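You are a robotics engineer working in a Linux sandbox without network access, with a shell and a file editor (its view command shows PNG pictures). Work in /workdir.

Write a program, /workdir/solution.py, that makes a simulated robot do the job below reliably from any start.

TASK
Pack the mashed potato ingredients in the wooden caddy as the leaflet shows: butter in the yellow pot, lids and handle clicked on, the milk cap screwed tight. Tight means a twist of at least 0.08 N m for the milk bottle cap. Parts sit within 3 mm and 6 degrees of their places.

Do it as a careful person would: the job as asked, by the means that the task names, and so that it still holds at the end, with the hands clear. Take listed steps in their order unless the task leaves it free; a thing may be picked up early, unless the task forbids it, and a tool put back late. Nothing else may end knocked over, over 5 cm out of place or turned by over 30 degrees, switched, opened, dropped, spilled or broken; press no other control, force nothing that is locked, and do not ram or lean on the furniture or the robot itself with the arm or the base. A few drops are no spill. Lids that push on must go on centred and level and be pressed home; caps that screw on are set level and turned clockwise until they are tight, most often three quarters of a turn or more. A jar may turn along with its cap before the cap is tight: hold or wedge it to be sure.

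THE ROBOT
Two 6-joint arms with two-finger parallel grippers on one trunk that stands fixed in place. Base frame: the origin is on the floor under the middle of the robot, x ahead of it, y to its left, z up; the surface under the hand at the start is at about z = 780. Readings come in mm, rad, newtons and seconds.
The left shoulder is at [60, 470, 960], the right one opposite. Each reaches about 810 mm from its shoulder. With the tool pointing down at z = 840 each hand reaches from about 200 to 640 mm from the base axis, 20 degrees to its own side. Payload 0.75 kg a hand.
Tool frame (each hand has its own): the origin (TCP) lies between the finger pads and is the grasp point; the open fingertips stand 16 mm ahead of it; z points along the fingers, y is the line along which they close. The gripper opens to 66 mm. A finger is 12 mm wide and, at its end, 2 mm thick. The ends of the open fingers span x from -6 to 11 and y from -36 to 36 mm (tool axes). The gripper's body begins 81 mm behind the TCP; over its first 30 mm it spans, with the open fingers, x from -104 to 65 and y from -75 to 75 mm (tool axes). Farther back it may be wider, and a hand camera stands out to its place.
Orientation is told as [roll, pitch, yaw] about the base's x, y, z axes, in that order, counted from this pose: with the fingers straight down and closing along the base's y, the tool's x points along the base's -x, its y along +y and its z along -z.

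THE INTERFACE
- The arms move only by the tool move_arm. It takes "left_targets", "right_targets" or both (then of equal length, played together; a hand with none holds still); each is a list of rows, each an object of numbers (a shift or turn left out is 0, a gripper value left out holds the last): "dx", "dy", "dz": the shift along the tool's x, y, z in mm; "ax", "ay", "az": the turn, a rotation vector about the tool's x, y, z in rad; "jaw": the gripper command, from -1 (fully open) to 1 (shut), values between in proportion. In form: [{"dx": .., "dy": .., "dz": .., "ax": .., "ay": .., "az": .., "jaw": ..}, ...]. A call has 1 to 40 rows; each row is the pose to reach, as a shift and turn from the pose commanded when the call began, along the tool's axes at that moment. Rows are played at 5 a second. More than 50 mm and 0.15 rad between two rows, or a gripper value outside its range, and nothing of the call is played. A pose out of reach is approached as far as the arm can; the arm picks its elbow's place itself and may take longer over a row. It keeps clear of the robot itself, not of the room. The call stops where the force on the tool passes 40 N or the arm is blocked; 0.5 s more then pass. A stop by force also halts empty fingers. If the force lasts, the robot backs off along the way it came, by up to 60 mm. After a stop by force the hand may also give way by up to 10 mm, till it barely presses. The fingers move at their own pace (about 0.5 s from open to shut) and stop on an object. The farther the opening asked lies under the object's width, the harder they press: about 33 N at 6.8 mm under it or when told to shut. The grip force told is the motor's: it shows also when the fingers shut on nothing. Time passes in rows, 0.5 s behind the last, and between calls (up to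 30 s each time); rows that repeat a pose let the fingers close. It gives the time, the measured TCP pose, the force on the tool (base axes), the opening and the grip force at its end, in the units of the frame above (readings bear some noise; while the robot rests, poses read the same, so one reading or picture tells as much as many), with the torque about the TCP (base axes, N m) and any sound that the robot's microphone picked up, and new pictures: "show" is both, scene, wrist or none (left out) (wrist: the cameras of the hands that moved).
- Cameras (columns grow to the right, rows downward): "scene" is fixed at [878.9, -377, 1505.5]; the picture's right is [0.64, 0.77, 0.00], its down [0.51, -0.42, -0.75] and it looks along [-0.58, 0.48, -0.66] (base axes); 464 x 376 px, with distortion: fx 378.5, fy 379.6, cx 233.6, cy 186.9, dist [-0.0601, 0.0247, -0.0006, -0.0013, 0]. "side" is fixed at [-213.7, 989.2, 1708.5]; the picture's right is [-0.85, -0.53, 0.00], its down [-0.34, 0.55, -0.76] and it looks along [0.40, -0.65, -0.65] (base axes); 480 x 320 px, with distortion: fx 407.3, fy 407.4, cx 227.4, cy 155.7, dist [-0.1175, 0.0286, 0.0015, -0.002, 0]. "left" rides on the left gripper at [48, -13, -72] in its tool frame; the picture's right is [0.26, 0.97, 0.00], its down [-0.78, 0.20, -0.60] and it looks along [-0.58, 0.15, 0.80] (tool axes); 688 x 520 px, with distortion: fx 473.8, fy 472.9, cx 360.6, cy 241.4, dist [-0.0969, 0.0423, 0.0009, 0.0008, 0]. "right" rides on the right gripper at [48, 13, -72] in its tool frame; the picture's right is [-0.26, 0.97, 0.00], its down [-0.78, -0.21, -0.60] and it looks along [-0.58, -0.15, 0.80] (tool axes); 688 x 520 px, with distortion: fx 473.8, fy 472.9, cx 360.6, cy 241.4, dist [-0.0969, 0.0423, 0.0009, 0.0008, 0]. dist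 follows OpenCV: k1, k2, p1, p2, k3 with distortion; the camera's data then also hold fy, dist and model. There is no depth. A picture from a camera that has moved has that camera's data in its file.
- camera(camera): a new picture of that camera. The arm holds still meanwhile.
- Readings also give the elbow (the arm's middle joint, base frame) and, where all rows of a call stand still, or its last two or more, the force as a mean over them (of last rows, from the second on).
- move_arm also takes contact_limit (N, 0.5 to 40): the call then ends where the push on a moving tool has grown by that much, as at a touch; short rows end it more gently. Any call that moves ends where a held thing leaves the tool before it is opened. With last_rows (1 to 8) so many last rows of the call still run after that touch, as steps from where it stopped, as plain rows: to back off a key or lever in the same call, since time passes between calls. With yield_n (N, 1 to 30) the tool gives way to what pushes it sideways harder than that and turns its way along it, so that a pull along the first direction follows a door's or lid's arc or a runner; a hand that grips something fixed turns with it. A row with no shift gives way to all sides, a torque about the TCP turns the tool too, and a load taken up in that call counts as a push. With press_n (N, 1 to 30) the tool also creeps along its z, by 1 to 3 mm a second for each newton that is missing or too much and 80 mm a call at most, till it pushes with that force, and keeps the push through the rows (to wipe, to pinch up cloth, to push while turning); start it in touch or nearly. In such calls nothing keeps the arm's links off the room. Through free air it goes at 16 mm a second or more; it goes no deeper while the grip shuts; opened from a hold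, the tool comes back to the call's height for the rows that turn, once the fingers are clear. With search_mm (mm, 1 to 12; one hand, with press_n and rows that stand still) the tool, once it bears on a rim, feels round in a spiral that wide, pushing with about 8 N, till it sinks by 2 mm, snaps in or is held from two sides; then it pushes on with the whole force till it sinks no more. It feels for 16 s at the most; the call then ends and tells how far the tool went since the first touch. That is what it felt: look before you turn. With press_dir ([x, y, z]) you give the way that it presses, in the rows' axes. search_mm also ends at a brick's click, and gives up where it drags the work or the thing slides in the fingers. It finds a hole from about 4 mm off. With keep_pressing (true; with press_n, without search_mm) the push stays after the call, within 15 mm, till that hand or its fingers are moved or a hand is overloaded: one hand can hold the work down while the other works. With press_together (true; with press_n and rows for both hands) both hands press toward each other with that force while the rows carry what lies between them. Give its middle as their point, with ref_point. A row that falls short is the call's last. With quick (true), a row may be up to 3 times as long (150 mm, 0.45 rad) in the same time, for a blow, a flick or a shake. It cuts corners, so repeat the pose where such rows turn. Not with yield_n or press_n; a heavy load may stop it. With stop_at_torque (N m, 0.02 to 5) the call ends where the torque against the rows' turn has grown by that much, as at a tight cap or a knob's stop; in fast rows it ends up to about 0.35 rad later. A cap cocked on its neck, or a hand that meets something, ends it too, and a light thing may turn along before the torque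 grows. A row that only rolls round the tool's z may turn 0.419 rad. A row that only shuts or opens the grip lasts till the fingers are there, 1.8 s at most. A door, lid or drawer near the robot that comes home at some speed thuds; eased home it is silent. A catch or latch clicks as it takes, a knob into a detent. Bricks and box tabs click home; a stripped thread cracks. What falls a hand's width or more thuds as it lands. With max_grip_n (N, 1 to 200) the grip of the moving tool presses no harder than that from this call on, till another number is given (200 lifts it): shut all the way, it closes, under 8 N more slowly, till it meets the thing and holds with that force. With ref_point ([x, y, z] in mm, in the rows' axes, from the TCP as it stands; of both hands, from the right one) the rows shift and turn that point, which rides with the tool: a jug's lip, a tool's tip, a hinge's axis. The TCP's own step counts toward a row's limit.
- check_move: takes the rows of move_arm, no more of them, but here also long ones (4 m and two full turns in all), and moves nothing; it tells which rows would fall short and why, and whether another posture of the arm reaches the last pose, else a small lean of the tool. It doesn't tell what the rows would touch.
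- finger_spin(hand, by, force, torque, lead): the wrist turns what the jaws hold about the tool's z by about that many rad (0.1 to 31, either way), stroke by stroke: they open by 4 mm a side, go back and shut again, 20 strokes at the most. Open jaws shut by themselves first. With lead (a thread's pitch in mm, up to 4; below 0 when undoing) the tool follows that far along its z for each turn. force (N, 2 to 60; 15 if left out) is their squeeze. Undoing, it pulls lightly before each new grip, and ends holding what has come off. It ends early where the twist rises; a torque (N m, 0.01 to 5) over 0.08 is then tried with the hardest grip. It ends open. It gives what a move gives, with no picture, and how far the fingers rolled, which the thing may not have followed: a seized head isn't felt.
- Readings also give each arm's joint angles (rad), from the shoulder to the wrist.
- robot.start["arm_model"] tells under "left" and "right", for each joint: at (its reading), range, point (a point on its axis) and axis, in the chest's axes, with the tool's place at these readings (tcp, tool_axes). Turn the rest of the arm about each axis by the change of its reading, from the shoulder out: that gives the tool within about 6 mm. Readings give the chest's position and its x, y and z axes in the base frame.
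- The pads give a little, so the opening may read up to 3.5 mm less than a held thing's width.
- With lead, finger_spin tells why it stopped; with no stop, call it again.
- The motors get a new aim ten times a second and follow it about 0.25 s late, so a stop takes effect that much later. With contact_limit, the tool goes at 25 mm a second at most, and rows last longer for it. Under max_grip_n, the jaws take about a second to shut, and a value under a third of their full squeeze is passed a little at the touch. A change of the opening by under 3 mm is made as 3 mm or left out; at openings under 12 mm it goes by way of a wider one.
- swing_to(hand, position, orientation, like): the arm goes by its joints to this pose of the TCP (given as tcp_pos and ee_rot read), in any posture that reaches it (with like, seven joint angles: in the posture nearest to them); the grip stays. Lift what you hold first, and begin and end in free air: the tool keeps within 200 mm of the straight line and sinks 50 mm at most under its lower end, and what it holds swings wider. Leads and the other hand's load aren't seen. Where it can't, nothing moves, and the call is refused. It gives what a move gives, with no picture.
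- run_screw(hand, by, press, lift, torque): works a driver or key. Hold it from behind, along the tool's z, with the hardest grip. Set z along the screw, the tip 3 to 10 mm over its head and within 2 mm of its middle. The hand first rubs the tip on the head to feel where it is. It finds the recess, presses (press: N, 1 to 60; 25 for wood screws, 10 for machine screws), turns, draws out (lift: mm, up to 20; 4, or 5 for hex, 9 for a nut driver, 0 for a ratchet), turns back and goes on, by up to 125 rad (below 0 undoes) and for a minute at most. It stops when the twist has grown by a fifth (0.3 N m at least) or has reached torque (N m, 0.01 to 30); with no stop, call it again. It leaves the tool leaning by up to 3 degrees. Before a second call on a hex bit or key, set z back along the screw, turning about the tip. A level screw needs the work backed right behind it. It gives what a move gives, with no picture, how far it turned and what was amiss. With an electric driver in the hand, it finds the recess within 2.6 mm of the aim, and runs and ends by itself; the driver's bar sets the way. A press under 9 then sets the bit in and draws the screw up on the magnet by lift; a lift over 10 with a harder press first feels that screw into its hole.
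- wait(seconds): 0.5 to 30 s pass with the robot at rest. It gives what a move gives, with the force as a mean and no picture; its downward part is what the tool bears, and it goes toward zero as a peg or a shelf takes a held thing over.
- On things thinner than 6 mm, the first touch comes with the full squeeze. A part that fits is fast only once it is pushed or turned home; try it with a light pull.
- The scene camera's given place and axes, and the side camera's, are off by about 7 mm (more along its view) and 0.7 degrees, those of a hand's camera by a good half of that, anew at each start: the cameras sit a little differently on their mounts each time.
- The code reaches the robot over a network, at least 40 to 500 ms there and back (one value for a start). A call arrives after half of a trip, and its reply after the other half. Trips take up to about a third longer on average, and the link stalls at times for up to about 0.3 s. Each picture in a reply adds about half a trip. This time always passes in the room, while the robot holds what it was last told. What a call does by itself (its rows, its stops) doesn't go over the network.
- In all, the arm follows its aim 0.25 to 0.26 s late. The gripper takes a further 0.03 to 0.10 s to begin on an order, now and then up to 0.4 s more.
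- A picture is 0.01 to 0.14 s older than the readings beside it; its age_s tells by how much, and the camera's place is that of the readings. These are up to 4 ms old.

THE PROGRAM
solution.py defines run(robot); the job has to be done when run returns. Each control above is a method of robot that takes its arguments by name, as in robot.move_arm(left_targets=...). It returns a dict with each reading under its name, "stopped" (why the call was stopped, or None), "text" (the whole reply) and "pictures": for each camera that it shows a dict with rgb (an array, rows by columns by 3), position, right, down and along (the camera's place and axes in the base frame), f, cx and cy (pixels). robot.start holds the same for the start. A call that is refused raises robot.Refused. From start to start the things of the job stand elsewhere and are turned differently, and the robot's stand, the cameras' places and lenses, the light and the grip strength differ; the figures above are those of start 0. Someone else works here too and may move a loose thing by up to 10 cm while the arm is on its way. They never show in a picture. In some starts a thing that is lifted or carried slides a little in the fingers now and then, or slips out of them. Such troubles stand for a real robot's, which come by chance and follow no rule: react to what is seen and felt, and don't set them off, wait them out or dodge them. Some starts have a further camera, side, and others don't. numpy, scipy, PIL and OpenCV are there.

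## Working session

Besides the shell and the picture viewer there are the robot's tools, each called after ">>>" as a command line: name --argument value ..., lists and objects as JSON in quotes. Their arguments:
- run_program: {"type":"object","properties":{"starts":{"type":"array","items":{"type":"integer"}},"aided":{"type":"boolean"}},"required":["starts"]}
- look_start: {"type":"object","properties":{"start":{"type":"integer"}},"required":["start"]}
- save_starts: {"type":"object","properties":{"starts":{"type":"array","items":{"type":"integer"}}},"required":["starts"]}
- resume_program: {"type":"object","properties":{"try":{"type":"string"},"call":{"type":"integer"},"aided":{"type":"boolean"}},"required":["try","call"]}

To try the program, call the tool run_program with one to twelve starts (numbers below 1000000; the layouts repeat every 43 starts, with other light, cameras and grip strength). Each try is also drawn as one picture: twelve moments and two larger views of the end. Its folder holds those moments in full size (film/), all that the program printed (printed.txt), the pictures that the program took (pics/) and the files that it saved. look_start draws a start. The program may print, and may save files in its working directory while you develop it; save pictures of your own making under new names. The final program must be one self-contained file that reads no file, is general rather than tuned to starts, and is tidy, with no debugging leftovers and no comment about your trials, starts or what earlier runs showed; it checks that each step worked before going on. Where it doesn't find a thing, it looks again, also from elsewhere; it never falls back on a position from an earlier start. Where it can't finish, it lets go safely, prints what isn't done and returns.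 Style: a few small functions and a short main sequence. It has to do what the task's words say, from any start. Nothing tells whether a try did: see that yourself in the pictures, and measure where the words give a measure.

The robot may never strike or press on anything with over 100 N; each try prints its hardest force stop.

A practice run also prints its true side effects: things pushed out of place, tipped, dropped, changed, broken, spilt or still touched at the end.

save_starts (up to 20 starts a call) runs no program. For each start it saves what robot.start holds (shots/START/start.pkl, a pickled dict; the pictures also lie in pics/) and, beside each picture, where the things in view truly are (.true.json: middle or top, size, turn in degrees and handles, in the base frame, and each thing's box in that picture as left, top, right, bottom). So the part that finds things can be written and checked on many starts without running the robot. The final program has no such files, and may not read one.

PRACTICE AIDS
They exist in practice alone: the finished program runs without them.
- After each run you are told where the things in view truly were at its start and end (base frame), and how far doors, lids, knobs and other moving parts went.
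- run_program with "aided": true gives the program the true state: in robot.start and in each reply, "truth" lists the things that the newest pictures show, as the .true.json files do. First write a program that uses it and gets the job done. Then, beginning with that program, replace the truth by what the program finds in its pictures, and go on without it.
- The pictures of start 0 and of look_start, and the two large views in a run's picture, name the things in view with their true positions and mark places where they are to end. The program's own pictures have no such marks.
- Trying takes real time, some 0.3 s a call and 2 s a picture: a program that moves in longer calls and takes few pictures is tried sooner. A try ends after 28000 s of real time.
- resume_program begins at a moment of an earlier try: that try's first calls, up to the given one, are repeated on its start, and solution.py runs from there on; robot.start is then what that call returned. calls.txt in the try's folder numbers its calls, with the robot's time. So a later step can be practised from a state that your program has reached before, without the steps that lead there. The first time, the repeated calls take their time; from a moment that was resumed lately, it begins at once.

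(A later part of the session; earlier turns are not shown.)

```bash
cd /workdir; cat src/c_view.py src/d_arm.py
```

```text
# ---------------------------------------------------------------- pictures

WOOD = np.array([0.16, -0.33, 5.1])
COLOURS = {  # log(red / green), log(blue / green) and log(green), less those of the board: middle and spread
    "green": ((-0.72, -0.36, -0.3), (0.22, 0.16, 0.8)), "blue": ((-0.66, 0.74, -0.5), (0.2, 0.2, 0.8)),
    "purple": ((0.2, 0.86, -0.8), (0.13, 0.2, 0.8)), "yellow": ((0.05, -1.15, 0), (0.12, 0.42, 0.8)),
    "red": ((0.88, 0.02, -1), (0.22, 0.16, 0.8)), "white": ((-0.12, 0.25, 0.15), (0.08, 0.14, 0.5)),
    "dark": ((-0.1, 0.25, -1.1), (0.1, 0.14, 0.4)), "butter": ((-0.1, -0.13, 0.3), (0.055, 0.13, 0.3)),
    "steel": ((-0.14, 0.3, -0.4), (0.09, 0.14, 0.8)),
}


class View:
    """One picture of a hand's camera, with the camera's pose and the fingers that stand in front of it."""

    def __init__(self, picture, mount, gap):
        self.rgb = picture["rgb"]
        self.size = np.array(self.rgb.shape[1::-1])
        self.focal = np.array([picture["f"], picture.get("fy", picture["f"])])
        self.centre = np.array([picture["cx"], picture["cy"]])
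        self.lens = np.array(picture.get("dist", np.zeros(5)))
        self.pose, self.mount, self.gap = np.eye(4), mount, gap
        self.fingers = finger_shape(gap)
        self.covers, self.wood, self.mask, self.maps = [], WOOD, 1, {}
        logs = np.log(cv2.GaussianBlur(self.rgb.astype(np.float32), (0, 0), 0.7) + 30)
        grey = logs.mean(2, keepdims=True)
        self.layers = np.dstack([0.6 * grey, 2 * (logs - grey)])
        logs = np.log(cv2.pyrDown(self.rgb.astype(np.float32)) + 8)
        self.tints = np.dstack([logs[..., ::2] - logs[..., 1:2], logs[..., 1]])

    def pixels(self, points):
        """Where points in the camera's frame fall in the picture."""
        x = points[..., :2] / np.maximum(points[..., 2:], 1e-3)
        r2 = np.minimum((x * x).sum(-1, keepdims=True), 4)
        k1, k2, p1, p2 = self.lens[:4]
        skew = 2 * (x[..., :1] * p2 + x[..., 1:] * p1)
        return (x * (1 + k1 * r2 + k2 * r2 * r2 + skew) + r2 * [p2, p1]) * self.focal + self.centre

    def frames(self, points):
        uv = self.pixels(points)
        return (points[..., 2] > 15) & ((uv > 4) & (uv < self.size - 5)).all(-1)

    def sees(self, points, bodies):
        """Which points lie in the picture, hidden neither by the fingers nor by the (shape, pose) pairs."""
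        seen = self.frames(apply(inverse(self.pose), points))
        for shape, T, grown in [(self.fingers, self.pose @ inverse(self.mount), 0.7)] + [(*b, -0.4) for b in bodies]:
            back = inverse(T)
            seen[seen] = ~shape.hides(apply(back, self.pose[:3, 3]), apply(back, points[seen]), grown)
        return seen

    def cells(self, points):
        """Rows and columns, in the maps of half size, of points in the camera's frame."""
        uv = np.clip(self.pixels(points) / 2 + 0.5, 0, self.size / 2 - 1).astype(int)
        return uv[..., 1], uv[..., 0]

    def sample(self, layer, points):
        return layer[self.cells(points)] * self.frames(points)

    def clear(self, bodies=()):
        """A map of half size: 0 where the fingers or the (shape, pose) pairs are, else 1."""
        mask = np.ones(self.tints.shape[:2], np.uint8)
        for shape, T in [(self.fingers, self.pose @ inverse(self.mount)), *bodies]:
            for solid in shape.solids:
                points = apply(inverse(self.pose) @ T, solid.dots(15) if shape is self.fingers else solid.corners)
                points = points[points[:, 2] > np.maximum(np.hypot(*points[:, :2].T) / 2, 5)]
                if len(points) > 2:
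                    cv2.fillConvexPoly(mask, cv2.convexHull((self.pixels(points) / 2).astype(np.int32)), 0)
        return cv2.erode(mask, np.ones((3, 3), np.uint8))

    @cached_property
    def edge_maps(self):
        """Maps of half size that tell, for eight directions, whether an edge that runs that way is near."""
        dx, dy = (cv2.Sobel(self.layers, -1, k, 1 - k, scale=0.25) for k in (1, 0))
        whole, maps = np.linalg.norm(np.dstack([dx, dy]), axis=2), []
        for angle in np.arange(8) * np.pi / 8:
            slope = np.linalg.norm(dy * np.float32(np.cos(angle)) - dx * np.float32(np.sin(angle)), axis=2)
            strong = np.clip(slope / 0.06 - 0.25, 0, 1) * (slope > 0.9 * whole)
            maps.append(cv2.pyrDown(cv2.dilate(cv2.blur(strong, (2, 2)), np.ones((5, 5), np.uint8))))
        return np.array(maps)

    def evidence(self, colour, points, tangents):
        """How much the picture has of a colour, or of an "edge" along the tangents, at points; and which it shows."""
        cells = self.cells(points)
        seen = self.frames(points) * self.mask[cells]
        if colour == "edge":
            along = tangents[..., :2] * points[..., 2:] - points[..., :2] * tangents[..., 2:]
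            ways = np.round(np.arctan2(along[..., 1], along[..., 0]) * 8 / np.pi).astype(int) % 8
            return self.edge_maps[(ways, *cells)], seen
        if colour not in self.maps:
            middle, width = COLOURS[colour]
            self.maps[colour] = np.exp(-0.5 * (((self.tints - self.wood - middle) / width) ** 2).sum(2))
        return self.maps[colour][cells], seen

    def balance(self, bodies):
        """Takes the board's colour as the measure for all others, if enough of it shows."""
        spots = corners(range(-105, 170, 15), [y for y in range(-410, 411, 15) if abs(y) > 140], [0])
        spots = spots[self.sees(spots, bodies)]
        tints = self.tints[self.cells(apply(inverse(self.pose), spots))]
        tints = tints[(np.abs(tints - WOOD) < (0.2, 0.22, 0.7)).all(1)]
        if len(tints) > 40:
            self.wood = np.median(tints, axis=0)

    def outline(self, T, edges):
        """Pixels and normals of edge samples whose frame is T, seen from the camera."""
        points = apply(T, edges[:, :3])
        uv = self.pixels(points)
        along = unit(self.pixels(points + 0.1 * edges[:, 3:] @ T[:3, :3].T) - uv)
        return uv, along[:, ::-1] * [1, -1]

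    def steps(self, uv, normals, reach):
        """The five strongest steps of colour along each normal: their offsets and strengths."""
        offsets = np.arange(-reach - 2, reach + 3)
        profile = 0
        for aside in range(-2, 3):
            at = (uv[:, None] + offsets[:, None] * normals[:, None] + aside * normals[:, None, ::-1] * [1, -1])
            profile += cv2.remap(self.layers, at.astype(np.float32), None, cv2.INTER_LINEAR,
                                 borderMode=cv2.BORDER_REPLICATE) / 5
        slope = np.linalg.norm(profile[:, 2:] - profile[:, :-2], axis=2)
        a, b, c = slope[:, :-2], slope[:, 1:-1], slope[:, 2:]
        peaks = np.where((b >= a) & (b > c), b, 0)
        exact = offsets[2:-2] + np.clip(0.5 * (a - c) / np.minimum(a - 2 * b + c, -1e-6), -0.5, 0.5)
        best = np.argsort(-peaks, axis=1)[:, :5]
        return np.take_along_axis(exact, best, 1), np.take_along_axis(peaks, best, 1)


class Match:
    """The edges of a shape that one view shows, with the steps of colour near them."""

    def __init__(self, view, shape, T, bodies, width, hidden=True):
        self.view = view
        edges = shape.edges(apply(inverse(T), view.pose[:3, 3]))
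        points = apply(T, edges[:, :3])
        seen = view.sees(points, [(shape, T)] + bodies) if hidden else view.frames(apply(inverse(view.pose), points))
        self.points = edges[seen, :3]
        if seen.any():
            self.uv, self.normals = view.outline(inverse(view.pose) @ T, edges[seen])
            self.offsets, self.strengths = view.steps(self.uv, self.normals, int(2 + 1.8 * width))

    def misses(self, T):
        """The Jacobian for a twist in the shape's frame, and the ways (pixels) to the steps with their weights."""
        own = inverse(self.view.pose) @ T
        points = apply(own, self.points)
        uv = self.view.pixels(points)
        gradient = np.stack([((self.view.pixels(points + 0.01 * axis) - uv) * self.normals).sum(1) * 100
                             for axis in own[:3, :3].T], axis=1)
        misses = self.offsets - ((uv - self.uv) * self.normals).sum(1, keepdims=True)
        return np.c_[gradient, np.cross(self.points, gradient)], misses, np.minimum(self.strengths / 0.1, 1) ** 2


def descend(J, misses, weights, twists, middle, prior, width):
    """One step of a robust fit from each twist: the new twists, the old ones' merits and what the edges tell."""
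    misses = misses - (twists @ J.T)[..., None]
    merits = weights * np.exp(-0.5 * (misses / width) ** 2)
    misses, merits = np.take_along_axis(misses, merits.argmax(2)[..., None], 2)[..., 0], merits.max(2)
    weighted = J.T * (merits / (width ** 2 + 2 * misses ** 2))[:, None]
    pull = weighted @ misses[..., None] + prior @ (middle - twists)[..., None]
    return twists + np.linalg.solve(weighted @ J + prior, pull)[..., 0], merits.mean(1), weighted @ J


class Fit:
    """The pose near a guess at which a shape's edges best lie on those of the views; widths are in pixels."""

    def __init__(self, shape, guess, doubt, views, bodies=(), widths=(4, 2, 1), start=None, hidden=True, tries=0):
        self.pose, prior = guess if start is None else start, np.linalg.inv(doubt)
        self.count, self.quality, self.knowledge = 0, 0.0, np.zeros((6, 6))
        for k, width in enumerate(widths):
            matches = [Match(view, shape, self.pose, list(bodies) + view.covers, width, hidden) for view in views]
            matches = [match for match in matches if len(match.points)]
            if not matches:
                break
            rows = list(map(np.concatenate, zip(*(match.misses(self.pose) for match in matches))))
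            twists, narrowing = np.zeros((1, 6)), [width] * 4
            if tries and k == 0:
                twists = np.random.default_rng(0).multivariate_normal(twists[0], doubt, tries)
                narrowing = np.geomspace(max(width / 3, 2), widths[-1], 8)
            for near in narrowing:
                twists, merits, told = descend(*rows, twists, to_twist(inverse(self.pose) @ guess), prior, near)
            best = np.argmax(merits - 0.003 * ((twists @ prior) * twists).sum(1))
            self.pose = self.pose @ from_twist(twists[best])
            self.count, self.quality, self.knowledge = len(rows[0]), merits[best], told[best]
        self.doubt = np.linalg.inv(self.knowledge + prior)


class Search(Fit):
    """A fit in one view from many starts, up to about a centimetre off the guess."""

    def __init__(self, shape, guess, doubt, view, bodies):
        scale = view.focal[0] / np.linalg.norm((guess - view.pose)[:3, 3])
        widths = np.maximum(scale * np.array([6, 1.5, 0.9, 0.55]), 1)
        super().__init__(shape, guess, doubt, [view], bodies, widths, tries=100)
        self.found = self.quality > 0.5 and self.count > 15


# ---------------------------------------------------------------- the arms

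CADDY_GUESS = np.array([420.0, 0, 792])
SLACK = np.array([2.0, 20.0, 6.0, 2.5, 3.0, 4.0]) / 1000
STIFFNESS = np.array([350, 190, 450, 50, 120, 20])
ERROR_SIZES = np.array([40, 40, 8, 0.012, 0.012, 0.08, 0.04, 0.04, 0.06, 0.06, 0.07, 1, 1, 1.5, 0.004, 0.004])
VIEW_NOISE = spread(0.4, 0.4, 0.5, 0.0015, 0.0015, 0.001)


class Trouble(Exception):
    """A step did not work out."""


def jaw(gap):
    return {} if gap is None else {"jaw": float(np.clip(1 - 2 * gap / OPEN, -1, 1))}


class Arm:
    """An arm in terms of its read joint angles, and the errors that lead from these to its true pose."""

    def __init__(self, robot, hand):
        self.robot, self.hand, self.side = robot, hand, 1 if hand == "left" else -1
        model = robot.start["arm_model"][hand]
        points = np.array(model["point"] + [model["tcp"]])[[1, 3, 5, 7]]
        self.shoulder = points[0] + robot.start["chest position"]
        self.lengths = np.linalg.norm(np.diff(points, axis=0), axis=1)
        self.base, self.errors, self.error_doubt = pose(self.shoulder - CADDY_GUESS), np.zeros(16), spread(*ERROR_SIZES)
        self.sightings, self.lag, self.held, self.grasp = [], np.zeros(6), None, np.eye(4)
        self.joints, self.other, self.heard = None, None, ""
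        self.home = self.solve(pose([200, 0, 150], DOWN))
        self.read(robot.start)
        picture = robot.start["pictures"][hand]
        axes = Rotation.from_matrix(np.array([picture[key] for key in ("right", "down", "along")]).T).as_matrix()
        self.mount = inverse(self.tool) @ pose(picture["position"] - CADDY_GUESS, axes)
        self.view = View(picture, self.mount, self.gap)

    def read(self, reply):
        axes = Rotation.from_euler("xyz", reply[self.hand + "_ee_rot"]).as_matrix() @ DOWN
        joints = self.solve(pose(reply[self.hand + "_tcp_pos"] - self.shoulder, axes))
        if self.joints is not None:
            self.lag = self.lag - (joints - self.joints)
        self.joints, self.gap, self.reply = joints, reply[self.hand + "_finger_gap"], reply
        self.heard += reply.get("heard") or ""

    def call(self, rows, **options):
        try:
            reply = self.robot.move_arm(**{self.hand + "_targets": rows}, **options)
        except self.robot.Refused as refusal:
            raise Trouble(refusal) from None
        self.read(reply)
        self.other.read(reply)
        return reply

    # kinematics

    def chain(self, q):
        """The tool's pose from the shoulder, for joint angles counted from the arm standing straight up."""
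        swivel = turn(q[0] * Z)
        upper, fore = swivel @ turn(q[1] * Y), swivel @ turn((q[1] + q[2]) * Y)
        tool = fore @ turn(q[3] * Z) @ turn(q[4] * Y) @ turn(q[5] * Z)
        return pose(self.lengths @ [upper[:, 2], fore[:, 2], tool[:, 2]], tool)

    def solve(self, T):
        a, b, c = self.lengths
        wrist = T[:3, 3] - c * T[:3, 2]
        elbow = np.arccos(np.clip((wrist @ wrist - a * a - b * b) / (2 * a * b), -1, 1))
        swivel = np.arctan2(wrist[1], wrist[0])
        lean = np.arctan2(np.hypot(*wrist[:2]), wrist[2]) - np.arctan2(b * np.sin(elbow), a + b * np.cos(elbow))
        R = (turn(swivel * Z) @ turn((lean + elbow) * Y)).T @ T[:3, :3]
        return np.array([swivel, lean, elbow, np.arctan2(R[1, 2], R[0, 2]), np.arccos(np.clip(R[2, 2], -1, 1)),
                         np.arctan2(R[2, 1], -R[2, 0])])

    def true(self, q, errors=None):
        e = self.errors if errors is None else errors
        return self.base @ pose(e[:3], turn([e[3], e[4], 0])) @ self.chain(q + e[5:11]) @ from_twist([*e[11:], 0])

    def angles(self, T):
        """The readings at which the tool truly is at T."""
        e = self.errors
        root = self.base @ pose(e[:3], turn([e[3], e[4], 0]))
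        return self.solve(inverse(root) @ T @ inverse(from_twist([*e[11:], 0]))) - e[5:11]

    @property
    def tool(self):
        return self.true(self.joints)

    def forearm(self, q):
        wrist = self.true(q) @ pose(-self.lengths[2] * Z)
        return wrist @ pose(axes=(turn(q[3] * Z) @ turn(q[4] * Y) @ turn(q[5] * Z)).T)

    @property
    def bodies(self):
        return [(PALM + finger_shape(round(self.gap)), self.tool), (FOREARM, self.forearm(self.joints))]

    def dots(self, q):
        """Points on the forearm, the hand and what it holds."""
        own = [PALM_DOTS, finger_dots(round(self.gap))] + ([apply(self.grasp, self.held.dots)] if self.held else [])
        return np.vstack([apply(self.true(q), np.vstack(own)), apply(self.forearm(q), FOREARM_DOTS)])

    def room(self, q):
        """How far (rad) a posture lies inside the joints' ranges and away from the stretched arm and wrist."""
        elbow = min(q[2], q[2] + self.errors[7])
        return min(elbow - 0.3, 2.8 - q[2], 1.38 - q[1], 2.2 - abs(q[0]), 1.5 - abs(q[3]), q[4] - 0.3,
                   2.15 - q[4], 2.95 - abs(q[5]))

    # calibration

    def learn(self, camera, knowledge):
        """Takes in where the camera truly is and fits the arm's errors to all such sightings."""
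        weight = knowledge @ np.linalg.inv(np.eye(6) + in_outer_frame(camera, VIEW_NOISE) @ knowledge)
        self.sightings.append((self.joints, inverse(camera @ inverse(self.mount)), weight))
        for _ in range(3 if len(self.sightings) < 5 else 1):
            normal = np.diag(ERROR_SIZES ** -2.0)
            pull = -normal @ self.errors
            for q, back, weight in self.sightings:
                J = slopes(lambda e: self.true(q, e), self.errors, ERROR_SIZES / 1000)
                miss = to_twist(self.true(q) @ back)
                weighted = J.T @ weight / (1 + (len(self.sightings) > 4) * (miss @ weight @ miss) / 30)
                normal, pull = normal + weighted @ J, pull - weighted @ miss
            self.errors, self.error_doubt = self.errors + np.linalg.solve(normal, pull), np.linalg.inv(normal)

    def camera_doubt(self):
        J = slopes(lambda e: self.true(self.joints, e), self.errors, ERROR_SIZES / 1000)
        return J @ self.error_doubt @ J.T + in_outer_frame(self.tool @ self.mount, VIEW_NOISE)

    def snap(self):
        view = View(self.call([{}], show="wrist")["pictures"][self.hand], self.mount, self.gap)
        view.pose, view.wood, self.view = self.tool @ self.mount, self.view.wood, view
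        return view

    # motion

    def aims(self, path, force=np.zeros(3)):
        """The motors' aims for a path: each joint leads by its friction's slack and by its give under a rising force."""
        last, way, aims = self.joints, np.zeros(6), []
        for k, q in enumerate(path):
            pads = np.array([apply(self.true(q + change), PAD) for change in np.eye(7, 6) / 1000])
            q = q + (pads[:6] - pads[6]) @ force * min(k / 4, 1) / STIFFNESS
            way, last = np.clip(way + (q - last) / (SLACK if force.any() else 0.001), -1, 1), q
            aims.append(q + way * SLACK)
        return aims

    def drive(self, aims, gap=None):
        """Leads the motors' aim through these postures, in steps that the robot accepts."""
        last, twists = self.chain(self.joints + self.lag), []
        back = inverse(last)
        for T in map(self.chain, aims):
            n = int(strides(last, T, 48, 0.14)) + 1
            twists += [to_twist(back @ between(last, T, (k + 1) / n)).tolist() for k in range(n)]
            last = T
        self.lag = aims[-1] - self.joints
        reply = self.call([dict(zip(("dx", "dy", "dz", "ax", "ay", "az"), twist), **jaw(gap)) for twist in twists])
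        if reply["stopped"]:
            self.lag = np.zeros(6)
            raise Trouble(f"the {self.hand} hand was stopped: {reply['stopped']}")
        return reply

    def play(self, path, gap=None):
        """Plays postures as rows; the joints end in the middle of their slack."""
        aims = self.aims(path)
        self.drive(aims + [aims[-1], aims[-1], path[-1]], gap)
        self.lag = np.clip(self.lag * (np.abs(aims[-1] - path[-1]) < 0.9 * SLACK), -SLACK, SLACK)

    def follow(self, path, gap=None):
        for k in range(0, len(path), 24):
            self.play(path[k:k + 24], gap)

    def bear(self, path, force):
        """Follows a path while pushing with a force, and lets up; gives the twist about the tool's z at the path's end."""
        reply = self.drive(self.aims([path[0]] * 4 + path, np.array(force)))
        self.drive([path[-1]] * 2)
        return -self.chain(self.joints)[:3, 2] @ reply[self.hand + "_torque"]

    def press(self, forces):
        """Presses straight down with one force after another; tells whether the last part gripped has snapped home."""
        for force in takewhile(lambda force: "snap" not in self.heard, forces):
            self.bear([self.joints] * 3, -force * Z)
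            print('    press', force, self.heard)  # dev
        return "snap" in self.heard

    def arc(self, start, goal, pace=1.0):
        """A smooth way through joint space."""
        poses = [self.chain(start + share * (goal - start)) for share in np.linspace(0, 1, 9)]
        worst = max(strides(A, B, 36, 0.11) for A, B in zip(poses, poses[1:]))
        t = np.linspace(0, 1, int(8 * 1.3 * worst / pace) + 3)[1:]
        eased = t - 0.3 * np.sin(2 * np.pi * t) / (2 * np.pi)
        return [start + share * (goal - start) for share in eased]

    def straight(self, T, step):
        """A straight way for the tool, in rows of so many mm."""
        n = int(strides(self.tool, T, step, step / 300)) + 1
        return [self.angles(between(self.tool, T, (k + 1) / n)) for k in range(n)]

    def reach(self, T, step=6, gap=None):
        self.follow(self.straight(T, step), gap)

    def trim(self, T, tolerance, lever=30, tries=5):
        """Corrects the tool's pose till it is that near to T sideways, a lever's length from the tool too."""
        for _ in range(tries):
            miss = to_twist(inverse(pose(T[:3, 3])) @ self.tool @ inverse(pose(axes=T[:3, :3])))
            if np.hypot(*miss[:2]) + lever * abs(miss[5]) < tolerance and abs(miss[2]) < 2:
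                return
            self.play([self.angles(shifted(T, np.clip(miss[2], -1.5, 1.5) * Z))])

    def set_jaws(self, gap, **options):
        self.call([jaw(gap)] * 3, **options)
```

```bash
cd /workdir; cat src/e_find.py src/f_move.py src/g_survey.py
```

```text
# ---------------------------------------------------------------- finding the caddy

def climb(scores, start, doubt, rounds=7, tries=150, seed=0):
    """The pose near start that scores best, by sampling ever more narrowly from a Gaussian."""
    random, root = np.random.default_rng(seed), np.linalg.cholesky(doubt)
    middle, width = np.zeros(6), np.full(6, 1.3)
    for _ in range(rounds):
        draws = middle + width * random.normal(size=(tries, 6))
        costs = 0.002 * (draws ** 2).sum(1) - scores(start @ np.array([from_twist(root @ z) for z in draws]))
        elite = draws[np.argsort(costs)[:tries // 8]]
        middle, width = elite.mean(0), 0.7 * elite.std(0) + 0.3 * width
    return start @ from_twist(root @ middle)


def caddy_scores(view, poses):
    """How well each pose of the caddy puts red-brown inside its outline and pale wood around it."""
    clear = view.clear()
    red = (np.clip(view.tints[..., 0], 0.2, 0.6) - 0.4) * 5 * clear
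    pale = np.clip(-6 * view.tints[..., 1], 0, 1) * np.maximum(-red, 0) - np.maximum(red, 0)
    inner = np.vstack(frame((-76, 76), (-113, 113), WALL_TOP, 10) + frame((-45, 45), (-80, 80), WALL_TOP, 16))[:, :3]
    outer = np.vstack(frame((-86, 86), (-123, 123), 0, 10) + frame((-84, 84), (-121, 121), WALL_TOP, 10))[:, :3]
    body, scores = block((-81, 81), (-118, 118), (-1, WALL_TOP + 1)), []
    for T in inverse(view.pose) @ poses:
        around = outer[~body.hides(inverse(T)[:3, 3], outer)]
        scores.append(view.sample(red, apply(T, inner)).mean() + view.sample(pale, apply(T, around)).mean())
    return np.array(scores) / 2


def fit_mount(arm, views):
    """Finds how the camera sits on the hand from the fingers in its pictures."""
    for view in views:
        view.pose = arm.mount
    shape, doubt = finger_shape(views[0].gap), in_outer_frame(arm.mount, spread(2.5, 2.5, 5, 0.008, 0.008, 0.008))
    starts = [pose(arm.mount[:3, :3] @ c) for c in corners((-3, 0, 3), (-3, 0, 3), (0,))]
    fits = [Fit(shape, T, doubt, views, widths=(14, 8, 4, 2, 1, 1), hidden=False) for T in starts]
    best = max(fits, key=lambda fit: fit.quality)
    arm.mount = inverse(best.pose) @ arm.mount
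    for view in views:
        view.mount, view.pose = arm.mount, arm.tool @ arm.mount
    arm.mq = best.quality  # dev
    return best.quality > 0.4


def locate(arm, view, bodies, tries=1):
    """Corrects the view's pose by the edges of the caddy and board, and lets the arm learn from it."""
    doubt = arm.camera_doubt()
    fits = [Fit(SCENE, np.eye(4), doubt, [view], bodies, (3, 2, 1))]
    if np.trace(in_outer_frame(inverse(pose(view.pose[:3, 3] + 300 * view.pose[:3, 2])), doubt)[:3, :3]) > 12:
        for seed in range(tries):
            start = climb(partial(caddy_scores, view), np.eye(4), doubt, seed=seed)
            fits.append(Fit(SCENE, np.eye(4), doubt, [view], bodies, (10, 8, 6, 4, 3, 2, 1, 1), start))
    fit = max(fits, key=lambda fit: fit.quality)
    view.quality = fit.quality, fit.count, [round(f.quality, 2) for f in fits]  # dev
    if fit.quality < 0.56 or fit.count < 40:
        return False
    view.pose = inverse(fit.pose) @ view.pose
    arm.learn(view.pose, fit.knowledge)
    return True


def search_caddy(view):
    """The caddy's rough pose in the frame of the view's pose."""
    poses = np.array([pose([x, y, 0], turn(yaw * Z))
                      for x, y, yaw in product(range(-208, 209, 16), range(-256, 257, 16), (-0.2, 0, 0.2))])
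    best = poses[caddy_scores(view, poses).argmax()]
    return climb(partial(caddy_scores, view), best, spread(8, 8, 3, 1e-4, 1e-4, 0.1), 4, 80)


def camera_pose(arm, target, distance, heading, dip):
    """The tool's pose at which the camera looks at target from that far, along a heading and so far below level."""
    along = turn(heading * Z) @ turn(dip * Y) @ X
    right = turn(heading * Z) @ Y
    camera = pose(target - distance * along, np.array([right, np.cross(along, right), along]).T)
    return camera @ pose(axes=turn(-0.13 * X)) @ inverse(arm.mount)


# ---------------------------------------------------------------- finding the parts

def marks(part):
    """Samples of a round part that faces the camera with its x: rows of point, normal and tangent, by colour."""
    found = {"edge": []}
    for r0, z0, r1, z1, colour in part.paint:
        angles = np.arange(0, 6, np.pi / 3) if z0 == z1 else np.linspace(-0.9, 0.9, 4)
        for (r, z), angle in product(((r0, z0), (r1, z1)), angles):
            out = turn(angle * Z) @ X
            found.setdefault(colour, []).append([r * out + z * Z, unit((z1 - z0) * out + (r0 - r1) * Z), 0 * Z])
    for (r, z), angle in product(part.rims, np.arange(0, 6, np.pi / 6)):
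        out, end = turn(angle * Z) @ X, float(z > part.height - 1) - float(z < 3)
        found["edge"].append([r * out + z * Z, out + end * Z, np.cross(Z, out)])
    radius, top = part.profile[1]
    for z, side in product(np.arange(6, top, 10), (1, -1)):
        found["edge"].append([[0, side * radius, z], X, Z])
    return {colour: np.array(rows, float) for colour, rows in found.items()}


def part_scores(part, views, poses):
    """How well the colours and edges in the views bear out each pose of a round part, from 0 to 1."""
    samples = marks(part)
    sums = {colour: np.zeros((2, len(poses))) for colour in samples}
    for view in views:
        own = (inverse(view.pose) @ poses).astype(np.float32)
        chosen = view.frames(own[:, :3, 3] + own[:, :3, 2] * part.height / 2)
        feet, axes = own[chosen, :3, 3], own[chosen, :3, 2]
        across = unit(np.cross(feet, axes))
        R = np.stack([np.cross(across, axes), across, axes], axis=1)
        for colour, rows in samples.items():
            points, normals, tangents = (rows[:, k].astype(np.float32) @ R for k in range(3))
            points += feet[:, None]
            facing = (unit(points) * normals).sum(-1) < (0.25 * (colour == "edge") - 0.1)
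            values, seen = view.evidence(colour, points, tangents)
            sums[colour][:, chosen] += (values * seen * facing).sum(1), (seen * facing).sum(1)
    means = [total / (count + 0.3 * len(samples[colour])) for colour, (total, count) in sums.items()]
    return np.sqrt(means[0] * np.prod(means[1:], axis=0) ** (1 / len(means[1:])))


def ground(points):
    """The height of what lies under the points."""
    x, y = points[..., 0], points[..., 1]
    on_board = (x > BOARD_X[0]) & (x < BOARD_X[1]) & (np.abs(y) < BOARD_Y[1])
    return np.where((np.abs(x) < 72) & (np.abs(y) < 109), FLOOR, np.where(on_board, 0, TABLE))


def rests(part, ys, lying):
    """Poses in which a round part can rest between two values of y: upright or astride the board's edge, or lying."""
    radius, found = part.profile[0][0], []

    def add(axes, feet):
        poses = np.tile(pose(axes=axes), (len(feet), 1, 1))
        poses[:, :3, 3] = feet
        found.append(poses[(feet[:, 1] > min(ys)) & (feet[:, 1] < max(ys))])

    step = 7 if lying else 4
    spots = np.dstack(np.meshgrid(np.arange(-170, 200, step), np.arange(min(ys), max(ys), step), 0)).reshape(-1, 3)
    spots = spots + np.outer(ground(spots), Z)
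    if lying:
        for heading in np.arange(0, 6.2, np.pi / 9):
            axes = turn(heading * Z) @ turn(np.pi / 2 * Y)
            add(axes, spots + radius * Z - axes[:, 2] * part.height / 2)
        return np.vstack(found)
    add(np.eye(3), spots)
    for edge, over in product(frame(BOARD_X, BOARD_Y, 0, 4), np.arange(-0.1 * radius, radius, 3)):
        along = edge[0, 3:]
        axes = turn(np.arcsin(min(-TABLE / (radius + over), 0.7)) * along)
        add(axes, edge[:, :3] + over * axes @ np.cross(along, Z))
    return np.vstack(found)


def rest_doubt(T, sideways):
    """How far a resting part's pose may lie from a guess."""
    if T[2, 2] > 0.995:
        return spread(sideways, sideways, 0.6, 0.006, 0.006, 0.3)
    return spread(sideways, sideways, sideways, 0.1, 0.1, 0.01)


def refit(part, guess, views, bodies, sideways):
    """The best fit of a part's edges near a guess."""
    widths = (6, 4, 2, 1) if sideways > 2 else (3, 2, 1)
    spins = np.arange(0, 1.5, 0.26) if isinstance(part, Cube) else [0]
    fits = [Fit(part.shape, guess @ pose(axes=turn(spin * Z)), rest_doubt(guess, sideways), views, bodies, widths)
            for spin in spins]
    return max(fits, key=lambda fit: fit.quality)


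def best_rest(part, views, bodies, ys, lying):
    """The score and pose of the best place for a part in the views."""
    poses = rests(part, ys, lying)
    scores = np.concatenate([part_scores(part, views, poses[k:k + 8000]) for k in range(0, len(poses), 8000)])
    middles, found = poses[:, :3, 3] + poses[:, :3, 2] * part.height / 2, []
    for _ in range(20):
        k = scores.argmax()
        if clearance(apply(poses[k], part.dots), bodies) > -4:
            T = climb(partial(part_scores, part, views), poses[k], rest_doubt(poses[k], 2), 3, 64)
            fit = refit(part, T, views, bodies, 2)
            misses = sum(np.linalg.norm(place - fit.pose[:3, 3]) < 12 for place in part.missed)
            found.append((np.sqrt(part_scores(part, views, fit.pose[None])[0] * fit.quality) - 0.06 * misses, fit.pose))
        scores[(np.linalg.norm(middles - middles[k], axis=1) < 15) & (poses[:, :3, 2] @ poses[k, :3, 2] > 0.97)] = 0
        if len(found) == 4:
            break
    return max(found, key=first, default=(0, None))


# ---------------------------------------------------------------- moving about

class Bench:
    """The two arms and the parts, as far as they are known."""

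    def __init__(self, robot):
        self.robot, (self.caddy, *self.parts) = robot, kit()
        self.arms = [Arm(robot, "left"), Arm(robot, "right")]
        self.arms[0].other, self.arms[1].other = self.arms[::-1]

    def things(self, *ignored):
        """The parts that lie about, as (shape, pose) pairs."""
        held = [arm.held for arm in self.arms]
        return [part.body for part in [self.caddy, *self.parts] if part.pose is not None and part not in (*ignored, *held)]

    def obstacles(self, *ignored):
        return [(BOARD, np.eye(4)), (ROOM, np.eye(4))] + self.things(*ignored)


def cheapest(options, surcharge):
    """Of sorted (cost, option) pairs, the one that costs least with its surcharge."""
    best = np.inf, None
    for cost, option in options:
        if cost >= best[0]:
            break
        best = min(best, (cost + surcharge(option), option), key=first)
    return best


def raised(arm, q, height):
    """A posture above q with the tool at that height, drawn in towards the shoulder as far as reach demands."""
    T = arm.true(q)
    inward = unit((arm.base[:3, 3] - T[:3, 3]) * [1, 1, 0])
    for pull in (0, 15, 35, 60, 100, 150):
        above = arm.angles(shifted(T, max(height - T[2, 3], 0) * Z + pull * inward))
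        if arm.room(above) >= min(arm.room(q) - 0.01, 0.05):
            return above
    return q


def upright(arm, q):
    """The posture near q, with the wrist where it is, in which the held part stands upright."""
    T, wrist = arm.true(q) @ arm.grasp, arm.forearm(q)[:3, 3]
    return arm.angles(pose(wrist, levelled(T, 0)[:3, :3] @ T[:3, :3].T) @ pose(-wrist) @ arm.true(q))


def route(bench, arm, goal):
    """Postures that lead up, across and down to the goal at the least height that keeps well clear, or None."""
    bodies = bench.obstacles() + arm.other.bodies
    least = min(clearance(arm.dots(q), bodies) for q in (arm.joints, goal)) - 1.5
    level = arm.held and min((arm.true(q) @ arm.grasp)[2, 2] for q in (arm.joints, goal)) > 0.98

    def leg(a, b, margin):
        way = [upright(arm, q) if level else q for q in arm.arc(a, b)] if np.abs(a - b).max() > 1e-3 else []
        order = way[len(way) // 2:] + way[:len(way) // 2]
        return way if all(clearance(arm.dots(q), bodies, 25) > margin for q in order) else None

    for margin, detour, height in product((20, 10, least), (False, True), (-100, 80, 105, 130, 160, 200, 260, 330)):
        stops = [raised(arm, arm.joints, height), *[arm.home] * detour, raised(arm, goal, height)]
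        legs = [(a, b, margin) for a, b in zip(stops, stops[1:])] + [(arm.joints, stops[0], least), (stops[-1], goal, least)]
        ways = list(takewhile(lambda way: way is not None, (leg(*ends) for ends in legs)))
        if len(ways) == len(legs):
            return (ways[-2] + sum(ways[:-2], []) + ways[-1])[:-1] + [goal]
    return None


def travel(bench, arm, goal):
    way = route(bench, arm, goal)
    if way is None:
        raise Trouble(f"the {arm.hand} hand finds no free way")
    arm.follow(way)


def park(bench, arm):
    if np.abs(arm.home - arm.joints).max() > 0.1:
        travel(bench, arm, arm.home)


def aim(bench, arm, target, distance, heading, dip=1.1, sights=np.zeros((0, 3)), covers=()):
    """Brings the camera near a wanted view of the target, where it sees the sights; headings count to the other side."""
    bodies, view = bench.obstacles() + arm.other.bodies, copy(arm.view)

    def surcharge(q):
        if arm.room(q) < 0.02 or clearance(arm.dots(q), bodies) < 15:
            return np.inf
        view.pose = arm.true(q) @ arm.mount
        return 5 * (~view.sees(sights, [*covers, *arm.other.bodies])).sum() / max(len(sights), 1)

    changes = product(np.arange(-1.6, 1.7, 0.2), np.arange(-0.5, 0.31, 0.1), (0.9, 1, 1.15, 1.3, 1.5))
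    options = [(abs(swing) + 1.5 * abs(nod) + 3 * abs(scale - 1),
                arm.angles(camera_pose(arm, np.array(target), distance * scale, swing - arm.side * heading, dip + nod)))
               for swing, nod, scale in changes]
    q = cheapest(sorted(options, key=first), surcharge)[1]
    if q is None:
        raise Trouble(f"the {arm.hand} hand cannot look at {np.round(target)}")
    travel(bench, arm, q)


def track(bench, view, starts=((0, 0, 0),)):
    """Follows the caddy, which slides when it is touched, and with it all that is packed."""
    dividers = [part for part in bench.parts if part.packed and part.kind == "divider"]
    shape = sum((part.shape.moved(part.place) for part in dividers), CADDY)
    fits = [Search(shape, shifted(levelled(bench.caddy.pose, 0), start), spread(3, 3, 1.5, 0.005, 0.005, 0.02), view,
                   bench.things(bench.caddy, *dividers)) for start in starts]
    fit = max(fits, key=lambda fit: fit.quality)
    note(view, 'track', bench.caddy, fit)  # dev
    if fit.quality < 0.55 or fit.count < 40:
        return len(starts) == 1 and track(bench, view, corners((-10, 0, 10), (-10, 0, 10), [0]))
    move_caddy(bench, fit.pose)
    return True


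def move_caddy(bench, T):
    change, bench.caddy.pose = T @ inverse(bench.caddy.pose), T
    for part in bench.parts:
        if part.packed:
            part.pose = change @ part.pose


def look(arm):
    """A new picture, with what the hands hide in it."""
    view = arm.snap()
    view.covers = arm.other.bodies
    return view


def find_caddy(bench, arm):
    """Finds the camera's mount and the caddy, from one view after another until one fits."""
    views = [arm.view]
    for distance, heading in ((470, 0.9), (400, 0.6), (430, 1.1), (380, 0.2), (450, 0.7), (350, 0.9)):
        aim(bench, arm, (0, 0, 0), distance, heading)
        views.append(arm.snap())
        arm.base = inverse(search_caddy(views[-1])) @ arm.base
        if len(views) > 2 and fit_mount(arm, views) and locate(arm, views[-1], [], 3):
            return
    raise Trouble(f"the {arm.hand} camera does not find the caddy")


# ---------------------------------------------------------------- surveying the table

SURVEY = [((0, 0), 340, 0.0), ((0, 20), 330, 1.5), ((0, 190), 370, 0.7), ((10, 320), 390, 1.5), ((-10, 440), 370, 1.3),
          ((-40, 420), 380, 0.0), ((-30, 230), 380, 0.0), ((60, 380), 370, 0.6)]
EASIEST_FIRST = ["lid", "pot", "cube", "bottle", "cap", "shaker", "top"]


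def survey(bench, arm, stops):
    """Pictures of the arm's own side of the table; they calibrate the arm as long as nothing is packed."""
    park(bench, arm.other)
    arm.set_jaws(OPEN)
    views = []
    for (x, y), distance, heading in stops:
        aim(bench, arm, (x, arm.side * y, 0), distance, heading, 1.15)
        views.append(look(arm))
        if not any(part.packed for part in bench.parts):
            locate(arm, views[-1], bench.things(bench.caddy))
        views[-1].balance([bench.caddy.body])
    return views


def seek(bench, part, views, ys, enough):
    """Takes the likeliest place for a part between two values of y as its pose, if it scores enough."""
    for view in views:
        view.mask = view.clear(bench.things(part, bench.caddy))
    bodies = bench.things(part) + [(BOARD, np.eye(4))]
    score, T = best_rest(part, views, bodies, ys, False)
    if score < 0.6 and part.height > 40:
        score, T = max((score, T), best_rest(part, views, bodies, ys, True), key=first)
    print('    seek', part.name, '%.2f' % score, T is not None and fmt([*T[:3, 3], np.degrees(np.arccos(T[2, 2]))]))  # dev
    part.pose = T if score > enough else None
    return score > enough


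def find_parts(bench, arm):
    """Surveys one side of the table for the parts that belong there."""
    views = survey(bench, arm, SURVEY)
    lost = [part for part in bench.parts if part.pose is None and part.side == arm.side]
    for part in sorted(lost, key=lambda part: (EASIEST_FIRST.index(part.kind), part.name)):
        seek(bench, part, views, (-20 * arm.side, 540 * arm.side), 0.4)


def find_again(bench, part):
    """Looks for a part round the place where it was last known to be, then on both sides of the table."""
    if not isinstance(part, Round):
        raise Trouble(f"the {part.name} is lost")
    for x, y, _ in part.missed[-1:]:
        arm = bench.arms[int(y < 0)]
        views = survey(bench, arm, [((x, abs(y)), 340, heading) for heading in (0, 0.75, 1.5)])
        if seek(bench, part, views, (y - 140, y + 140), 0.52):
            return
    for arm in bench.arms[::part.side]:
        if seek(bench, part, survey(bench, arm, SURVEY), (-120 * arm.side, 600 * arm.side), 0.42):
            return
    raise Trouble(f"the {part.name} is not to be seen")
```

```bash
cd /workdir; cat src/h_grip.py src/i_carry.py
```

```text
# ---------------------------------------------------------------- choosing a grip

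Carry = namedtuple("Carry", "cost arm grip start end")


def reaches(arm, twins, grip, rise, turning=False):
    """Pairs of a cost and one of a part's twin poses at which the arm can hold it by this grip, cheapest first."""
    found = []
    for twin in twins:
        tool = twin @ grip
        q = arm.angles(tool)
        others = [shifted(tool, rise * Z)] + [twin @ pose(axes=turn(spin * Z)) @ grip for spin in (0.5, -0.5) * turning]
        room = arm.room(q) > 0 and min(arm.room(q), *(arm.room(arm.angles(T)) for T in others))
        if room > 0:
            found.append((2 * (1 + tool[2, 2]) + 0.1 * q[3] ** 2 + 0.04 * q[5] ** 2 + 10 * max(0.35 - room, 0) ** 2, twin))
    return sorted(found, key=first)


def crowding(arm, part, T, grip, gap, bodies):
    """A cost for how near the hand comes to other things when it takes or leaves the part at T."""
    tool, fingers = T @ grip, finger_dots(round(min(gap, OPEN)))
    tools = [tool, tool @ pose(-20 * Z), tool @ pose(-45 * Z), shifted(tool, 20 * Z)]
    blades = np.vstack([apply(T, fingers) for T in tools])
    hand = np.vstack([apply(T, PALM_DOTS) for T in tools] + [apply(arm.forearm(arm.angles(tool)), FOREARM_DOTS)])
    if (blades[:, 2] - ground(blades)).min() < -0.5:
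        return np.inf
    free = min(clearance(blades[blades[:, 2] > ground(blades) + 7], bodies, 7),
               clearance(hand, bodies + [(part.shape, T)], 20) / 2 - 2)
    return 1.5 / free - 1.5 / 7 if free > 0.5 else np.inf


def stance(bench, arm, part, start, end):
    """The cheapest way for an arm to carry a part between two poses."""
    bodies = bench.obstacles(part, part.seat if part.kind == "cube" else None)
    options, best = [], Carry(np.inf, arm, None, start, end)
    starts = [(strain, spins(start @ lean, part.spin_steps[0])) for strain, lean in part.leans]
    for (cost, grip), (strain, twins) in product(part.grips(), starts):
        picks = reaches(arm, twins, grip, 25)
        drops = picks and reaches(arm, spins(end, part.spin_steps[1]), grip, part.depth + 15, part.kind == "cap")
        if drops:
            options.append((cost + strain + picks[0][0] + drops[0][0], cost + strain, grip, picks, drops))
    for bound, cost, grip, picks, drops in takewhile(lambda option: option[0] < best.cost, sorted(options, key=first)):
        pick = cheapest(picks, lambda T: crowding(arm, part, T, grip, part.width + 14, bodies))
        if cost + pick[0] + drops[0][0] < best.cost:
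            drop = cheapest(drops, lambda T: crowding(arm, part, T, grip, part.width + part.opening, bodies))
            best = min(best, Carry(cost + pick[0] + drop[0], arm, grip, pick[1], drop[1]), key=first)
    return best


def best_stance(bench, part, start, end):
    return min((stance(bench, arm, part, start, end) for arm in bench.arms), key=first)


def stations(bench, part, near, lying=False):
    """Free places on the board where a part can be put down for a new grip, nearest to a point first."""
    axes = [turn(spin * Z) for spin in (np.arange(4) * np.pi / 4 if part.kind == "divider" else [0])]
    if lying:
        axes = [turn(heading * Z) @ turn(-np.pi / 2 * Y) for heading in (0.7, -0.7)]
    bodies, found = bench.obstacles(part), []
    for x, y, R in product(range(-100, 160, 20), range(-400, 401, 25), axes):
        dots = apply(pose([x, y, 0], R), part.dots)
        if (ground(dots) == 0).all() and clearance(dots * [1, 1, 0] + 20 * Z, bodies, 19) > 17:
            found.append(pose([x, y, lying * part.width / 2], R))
    return sorted(found, key=lambda T: np.linalg.norm(T[:2, 3] - near[:2]))


def plan(bench, part):
    """The next carry: straight to the part's place if that is handy, else to a station; tells which of the two."""
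    direct = best_stance(bench, part, part.pose, part.goal)
    if direct.cost < 2.5 or part.kind == "handle":
        return direct, True
    relays = [(direct.cost - 1, direct, True)]
    for station in stations(bench, part, (part.pose + part.goal)[:3, 3] / 2 - 150 * X)[:90:3]:
        carry = best_stance(bench, part, part.pose, station)
        if carry.cost < min(relays, key=first)[0]:
            relays.append((carry.cost + best_stance(bench, part, station, part.goal).cost, carry, False))
        if sum(relay[0] < np.inf for relay in relays) > 4:
            break
    if min(relays, key=first)[0] == np.inf and part.pose[2, 2] < 0.3:
        turns = [best_stance(bench, part, part.pose, T) for T in stations(bench, part, part.pose[:3, 3] / 2, True)[:12]]
        relays += [(carry.cost, carry, False) for carry in turns]
    return min(relays, key=first)[1:]


# ---------------------------------------------------------------- taking and leaving parts

def hover(bench, arm, part, grip):
    """Brings the open hand over the part, where its camera sees it well."""
    bodies, lead = bench.obstacles(), part.height - part.hold + 28
    for back, aside in product((lead, lead + 20, lead - 12), (15, 0, 30, -15)):
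        q = arm.angles(part.pose @ grip @ pose([aside, 0, -back]))
        if arm.room(q) > 0 and clearance(arm.dots(q), bodies) > 4:
            return travel(bench, arm, q)
    raise Trouble(f"the {arm.hand} hand cannot get over the {part.name}")


def spot(bench, part, view):
    """Measures the pose of a resting part in a view; tells whether it is there."""
    doubt = rest_doubt(part.pose, 3) if isinstance(part, Round) else spread(2, 2, 1, 0.005, 0.005, 0.01)
    inside = part.kind == "cube" and part.packed
    bodies = bench.obstacles(part, part.seat) + [(POT_WALL, part.seat.pose)] if inside else bench.obstacles(part)
    fit = Search(part.shape, part.pose, doubt + spread(0, 0, 0.5 if part.packed else 1.5, 0, 0, 0), view, bodies)
    note(view, 'spot', part, fit)  # dev
    if fit.found:
        part.pose = fit.pose
    return fit.found


def clasp(arm, part, grip):
    """Closes the hand on a part whose pose has just been measured."""
    tool = part.pose @ grip
    before = tool @ pose(-(part.height - part.hold + 12) * Z)
    arm.reach(before, gap=part.width + 14)
    arm.trim(before, 1.5)
    arm.reach(tool, 4)
    arm.trim(tool, 1.2)
    arm.set_jaws(0, max_grip_n=part.squeeze)
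    tell('grip', to_twist(inverse(tool) @ arm.tool), arm)  # dev
    if not fills(arm, part):
        withdraw(arm, part)
        raise Trouble(f"the fingers missed the {part.name}")
    grasp = inverse(arm.tool) @ part.pose
    centre = apply(grasp, apply(grip, PAD))
    square = np.cross(grasp[:3, :3] @ grip[:3, 1], Y) * (part.kind in ("divider", "cube"))
    arm.held, arm.grasp = part, pose(centre * [1, 0, 1], turn(square)) @ pose(-centre) @ grasp


def fills(arm, part):
    """Whether the fingers stand as they do on this part."""
    return part.width - 2.5 - 0.12 * part.width < arm.gap < part.width + 2.5


def take(bench, part, carry):
    """Looks at a part from close by and grips it; gives the arm that holds it."""
    arm, lean = carry.arm, inverse(part.pose) @ carry.start
    if carry.grip is not None:
        park(bench, arm.other)
        arm.set_jaws(OPEN)
        hover(bench, arm, part, lean @ carry.grip)
        view = look(arm)
        if (not part.packed or track(bench, view)) and spot(bench, part, view):
            part.pose, arm.heard = part.pose @ lean, ""
            clasp(arm, part, carry.grip)
            return arm
    if isinstance(part, Round) and not part.packed:
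        part.lose(part.pose)
    raise Trouble(f"the {part.name} is not where it was, or out of reach")


def withdraw(arm, part):
    arm.set_jaws(part.width + part.opening)
    arm.reach(arm.tool @ pose(-(part.height - part.hold + 20) * Z), 4)
    arm.set_jaws(OPEN)


def release(arm):
    part, arm.held = arm.held, None
    part.pose = arm.tool @ arm.grasp
    withdraw(arm, part)


def lift_to(bench, arm, end):
    """Lifts the held part clear and carries it to above a pose."""
    part = arm.held
    arm.reach(shifted(arm.tool, (20 if isinstance(part, Round) else 32) * Z), 4)
    travel(bench, arm, arm.angles(shifted(end, (part.depth + 15) * Z) @ inverse(arm.grasp)))


def set_down(arm, end):
    bring(arm, end, 8, 2.5)
    bring(arm, end, 0, step=2)
    arm.bear([arm.joints], -2 * Z)
    part = arm.held
    release(arm)
    part.pose = end


def watch(bench, arm, eye):
    """Lets a hand's camera measure how the part sits in this hand, and where its seat is; tells whether it could."""
    part, view, fits = arm.held, look(eye), []
    doubt = in_outer_frame(inverse(arm.grasp) @ pose(PAD), spread(1.5, 1 if eye is arm.other else 0.5, 2, 0.015, 0.04, 0.012))
    for scale in (1, 2.5, 5):
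        fit = Search(part.shape, arm.tool @ arm.grasp, doubt * scale ** 2, view, bench.things())
        note(view, 'held', part, fit, arm.tool @ arm.grasp)  # dev
        fits += [(fit.quality - 0.015 * scale, fit.pose)] * int(fit.found)
        if fit.found and fit.quality > 0.7:
            break
    if fits:
        arm.grasp = inverse(arm.tool) @ max(fits, key=first)[1]
    view.covers.append((part.shape, arm.tool @ arm.grasp))
    return bool(fits) and track(bench, view) and (part.seat is bench.caddy or spot(bench, part.seat, view))


def sight(bench, arm):
    """Measures the held part and its place with the hand's own camera; gives the place, turned as the part is."""
    for back in (0, 15, 30):
        if back:
            arm.reach(arm.tool @ pose([10, 0, -back]))
        if watch(bench, arm, arm):
            return facing(arm, arm.held.goal)
    raise Trouble(f"the {arm.held.name} or its place is not to be seen")


def facing(arm, place):
    """That place, upright and turned as the held part is."""
    return pose(place[:3, 3], levelled(arm.tool @ arm.grasp, 0)[:3, :3])


def bring(arm, goal, height, tolerance=np.inf, step=4):
    """Brings the held part to that height above a goal."""
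    tool = shifted(goal, height * Z) @ inverse(arm.grasp)
    arm.reach(tool, step)
    arm.trim(tool, tolerance, tries=5 * (tolerance < np.inf))
    at('at %.0f' % height, arm, goal)  # dev


def rub(arm, place, start, end, wander):
    """Lowers the held part slowly while it wanders, so that it drops into the opening it meets."""
    tool = lambda numbers: place(*numbers) @ inverse(arm.grasp)
    arm.reach(tool(start), 3)
    arm.trim(tool(start), 1.5, 60, 2)
    arm.play([arm.angles(tool(numbers)) for numbers in start + SHARES * np.subtract(end, start) + wander])
```

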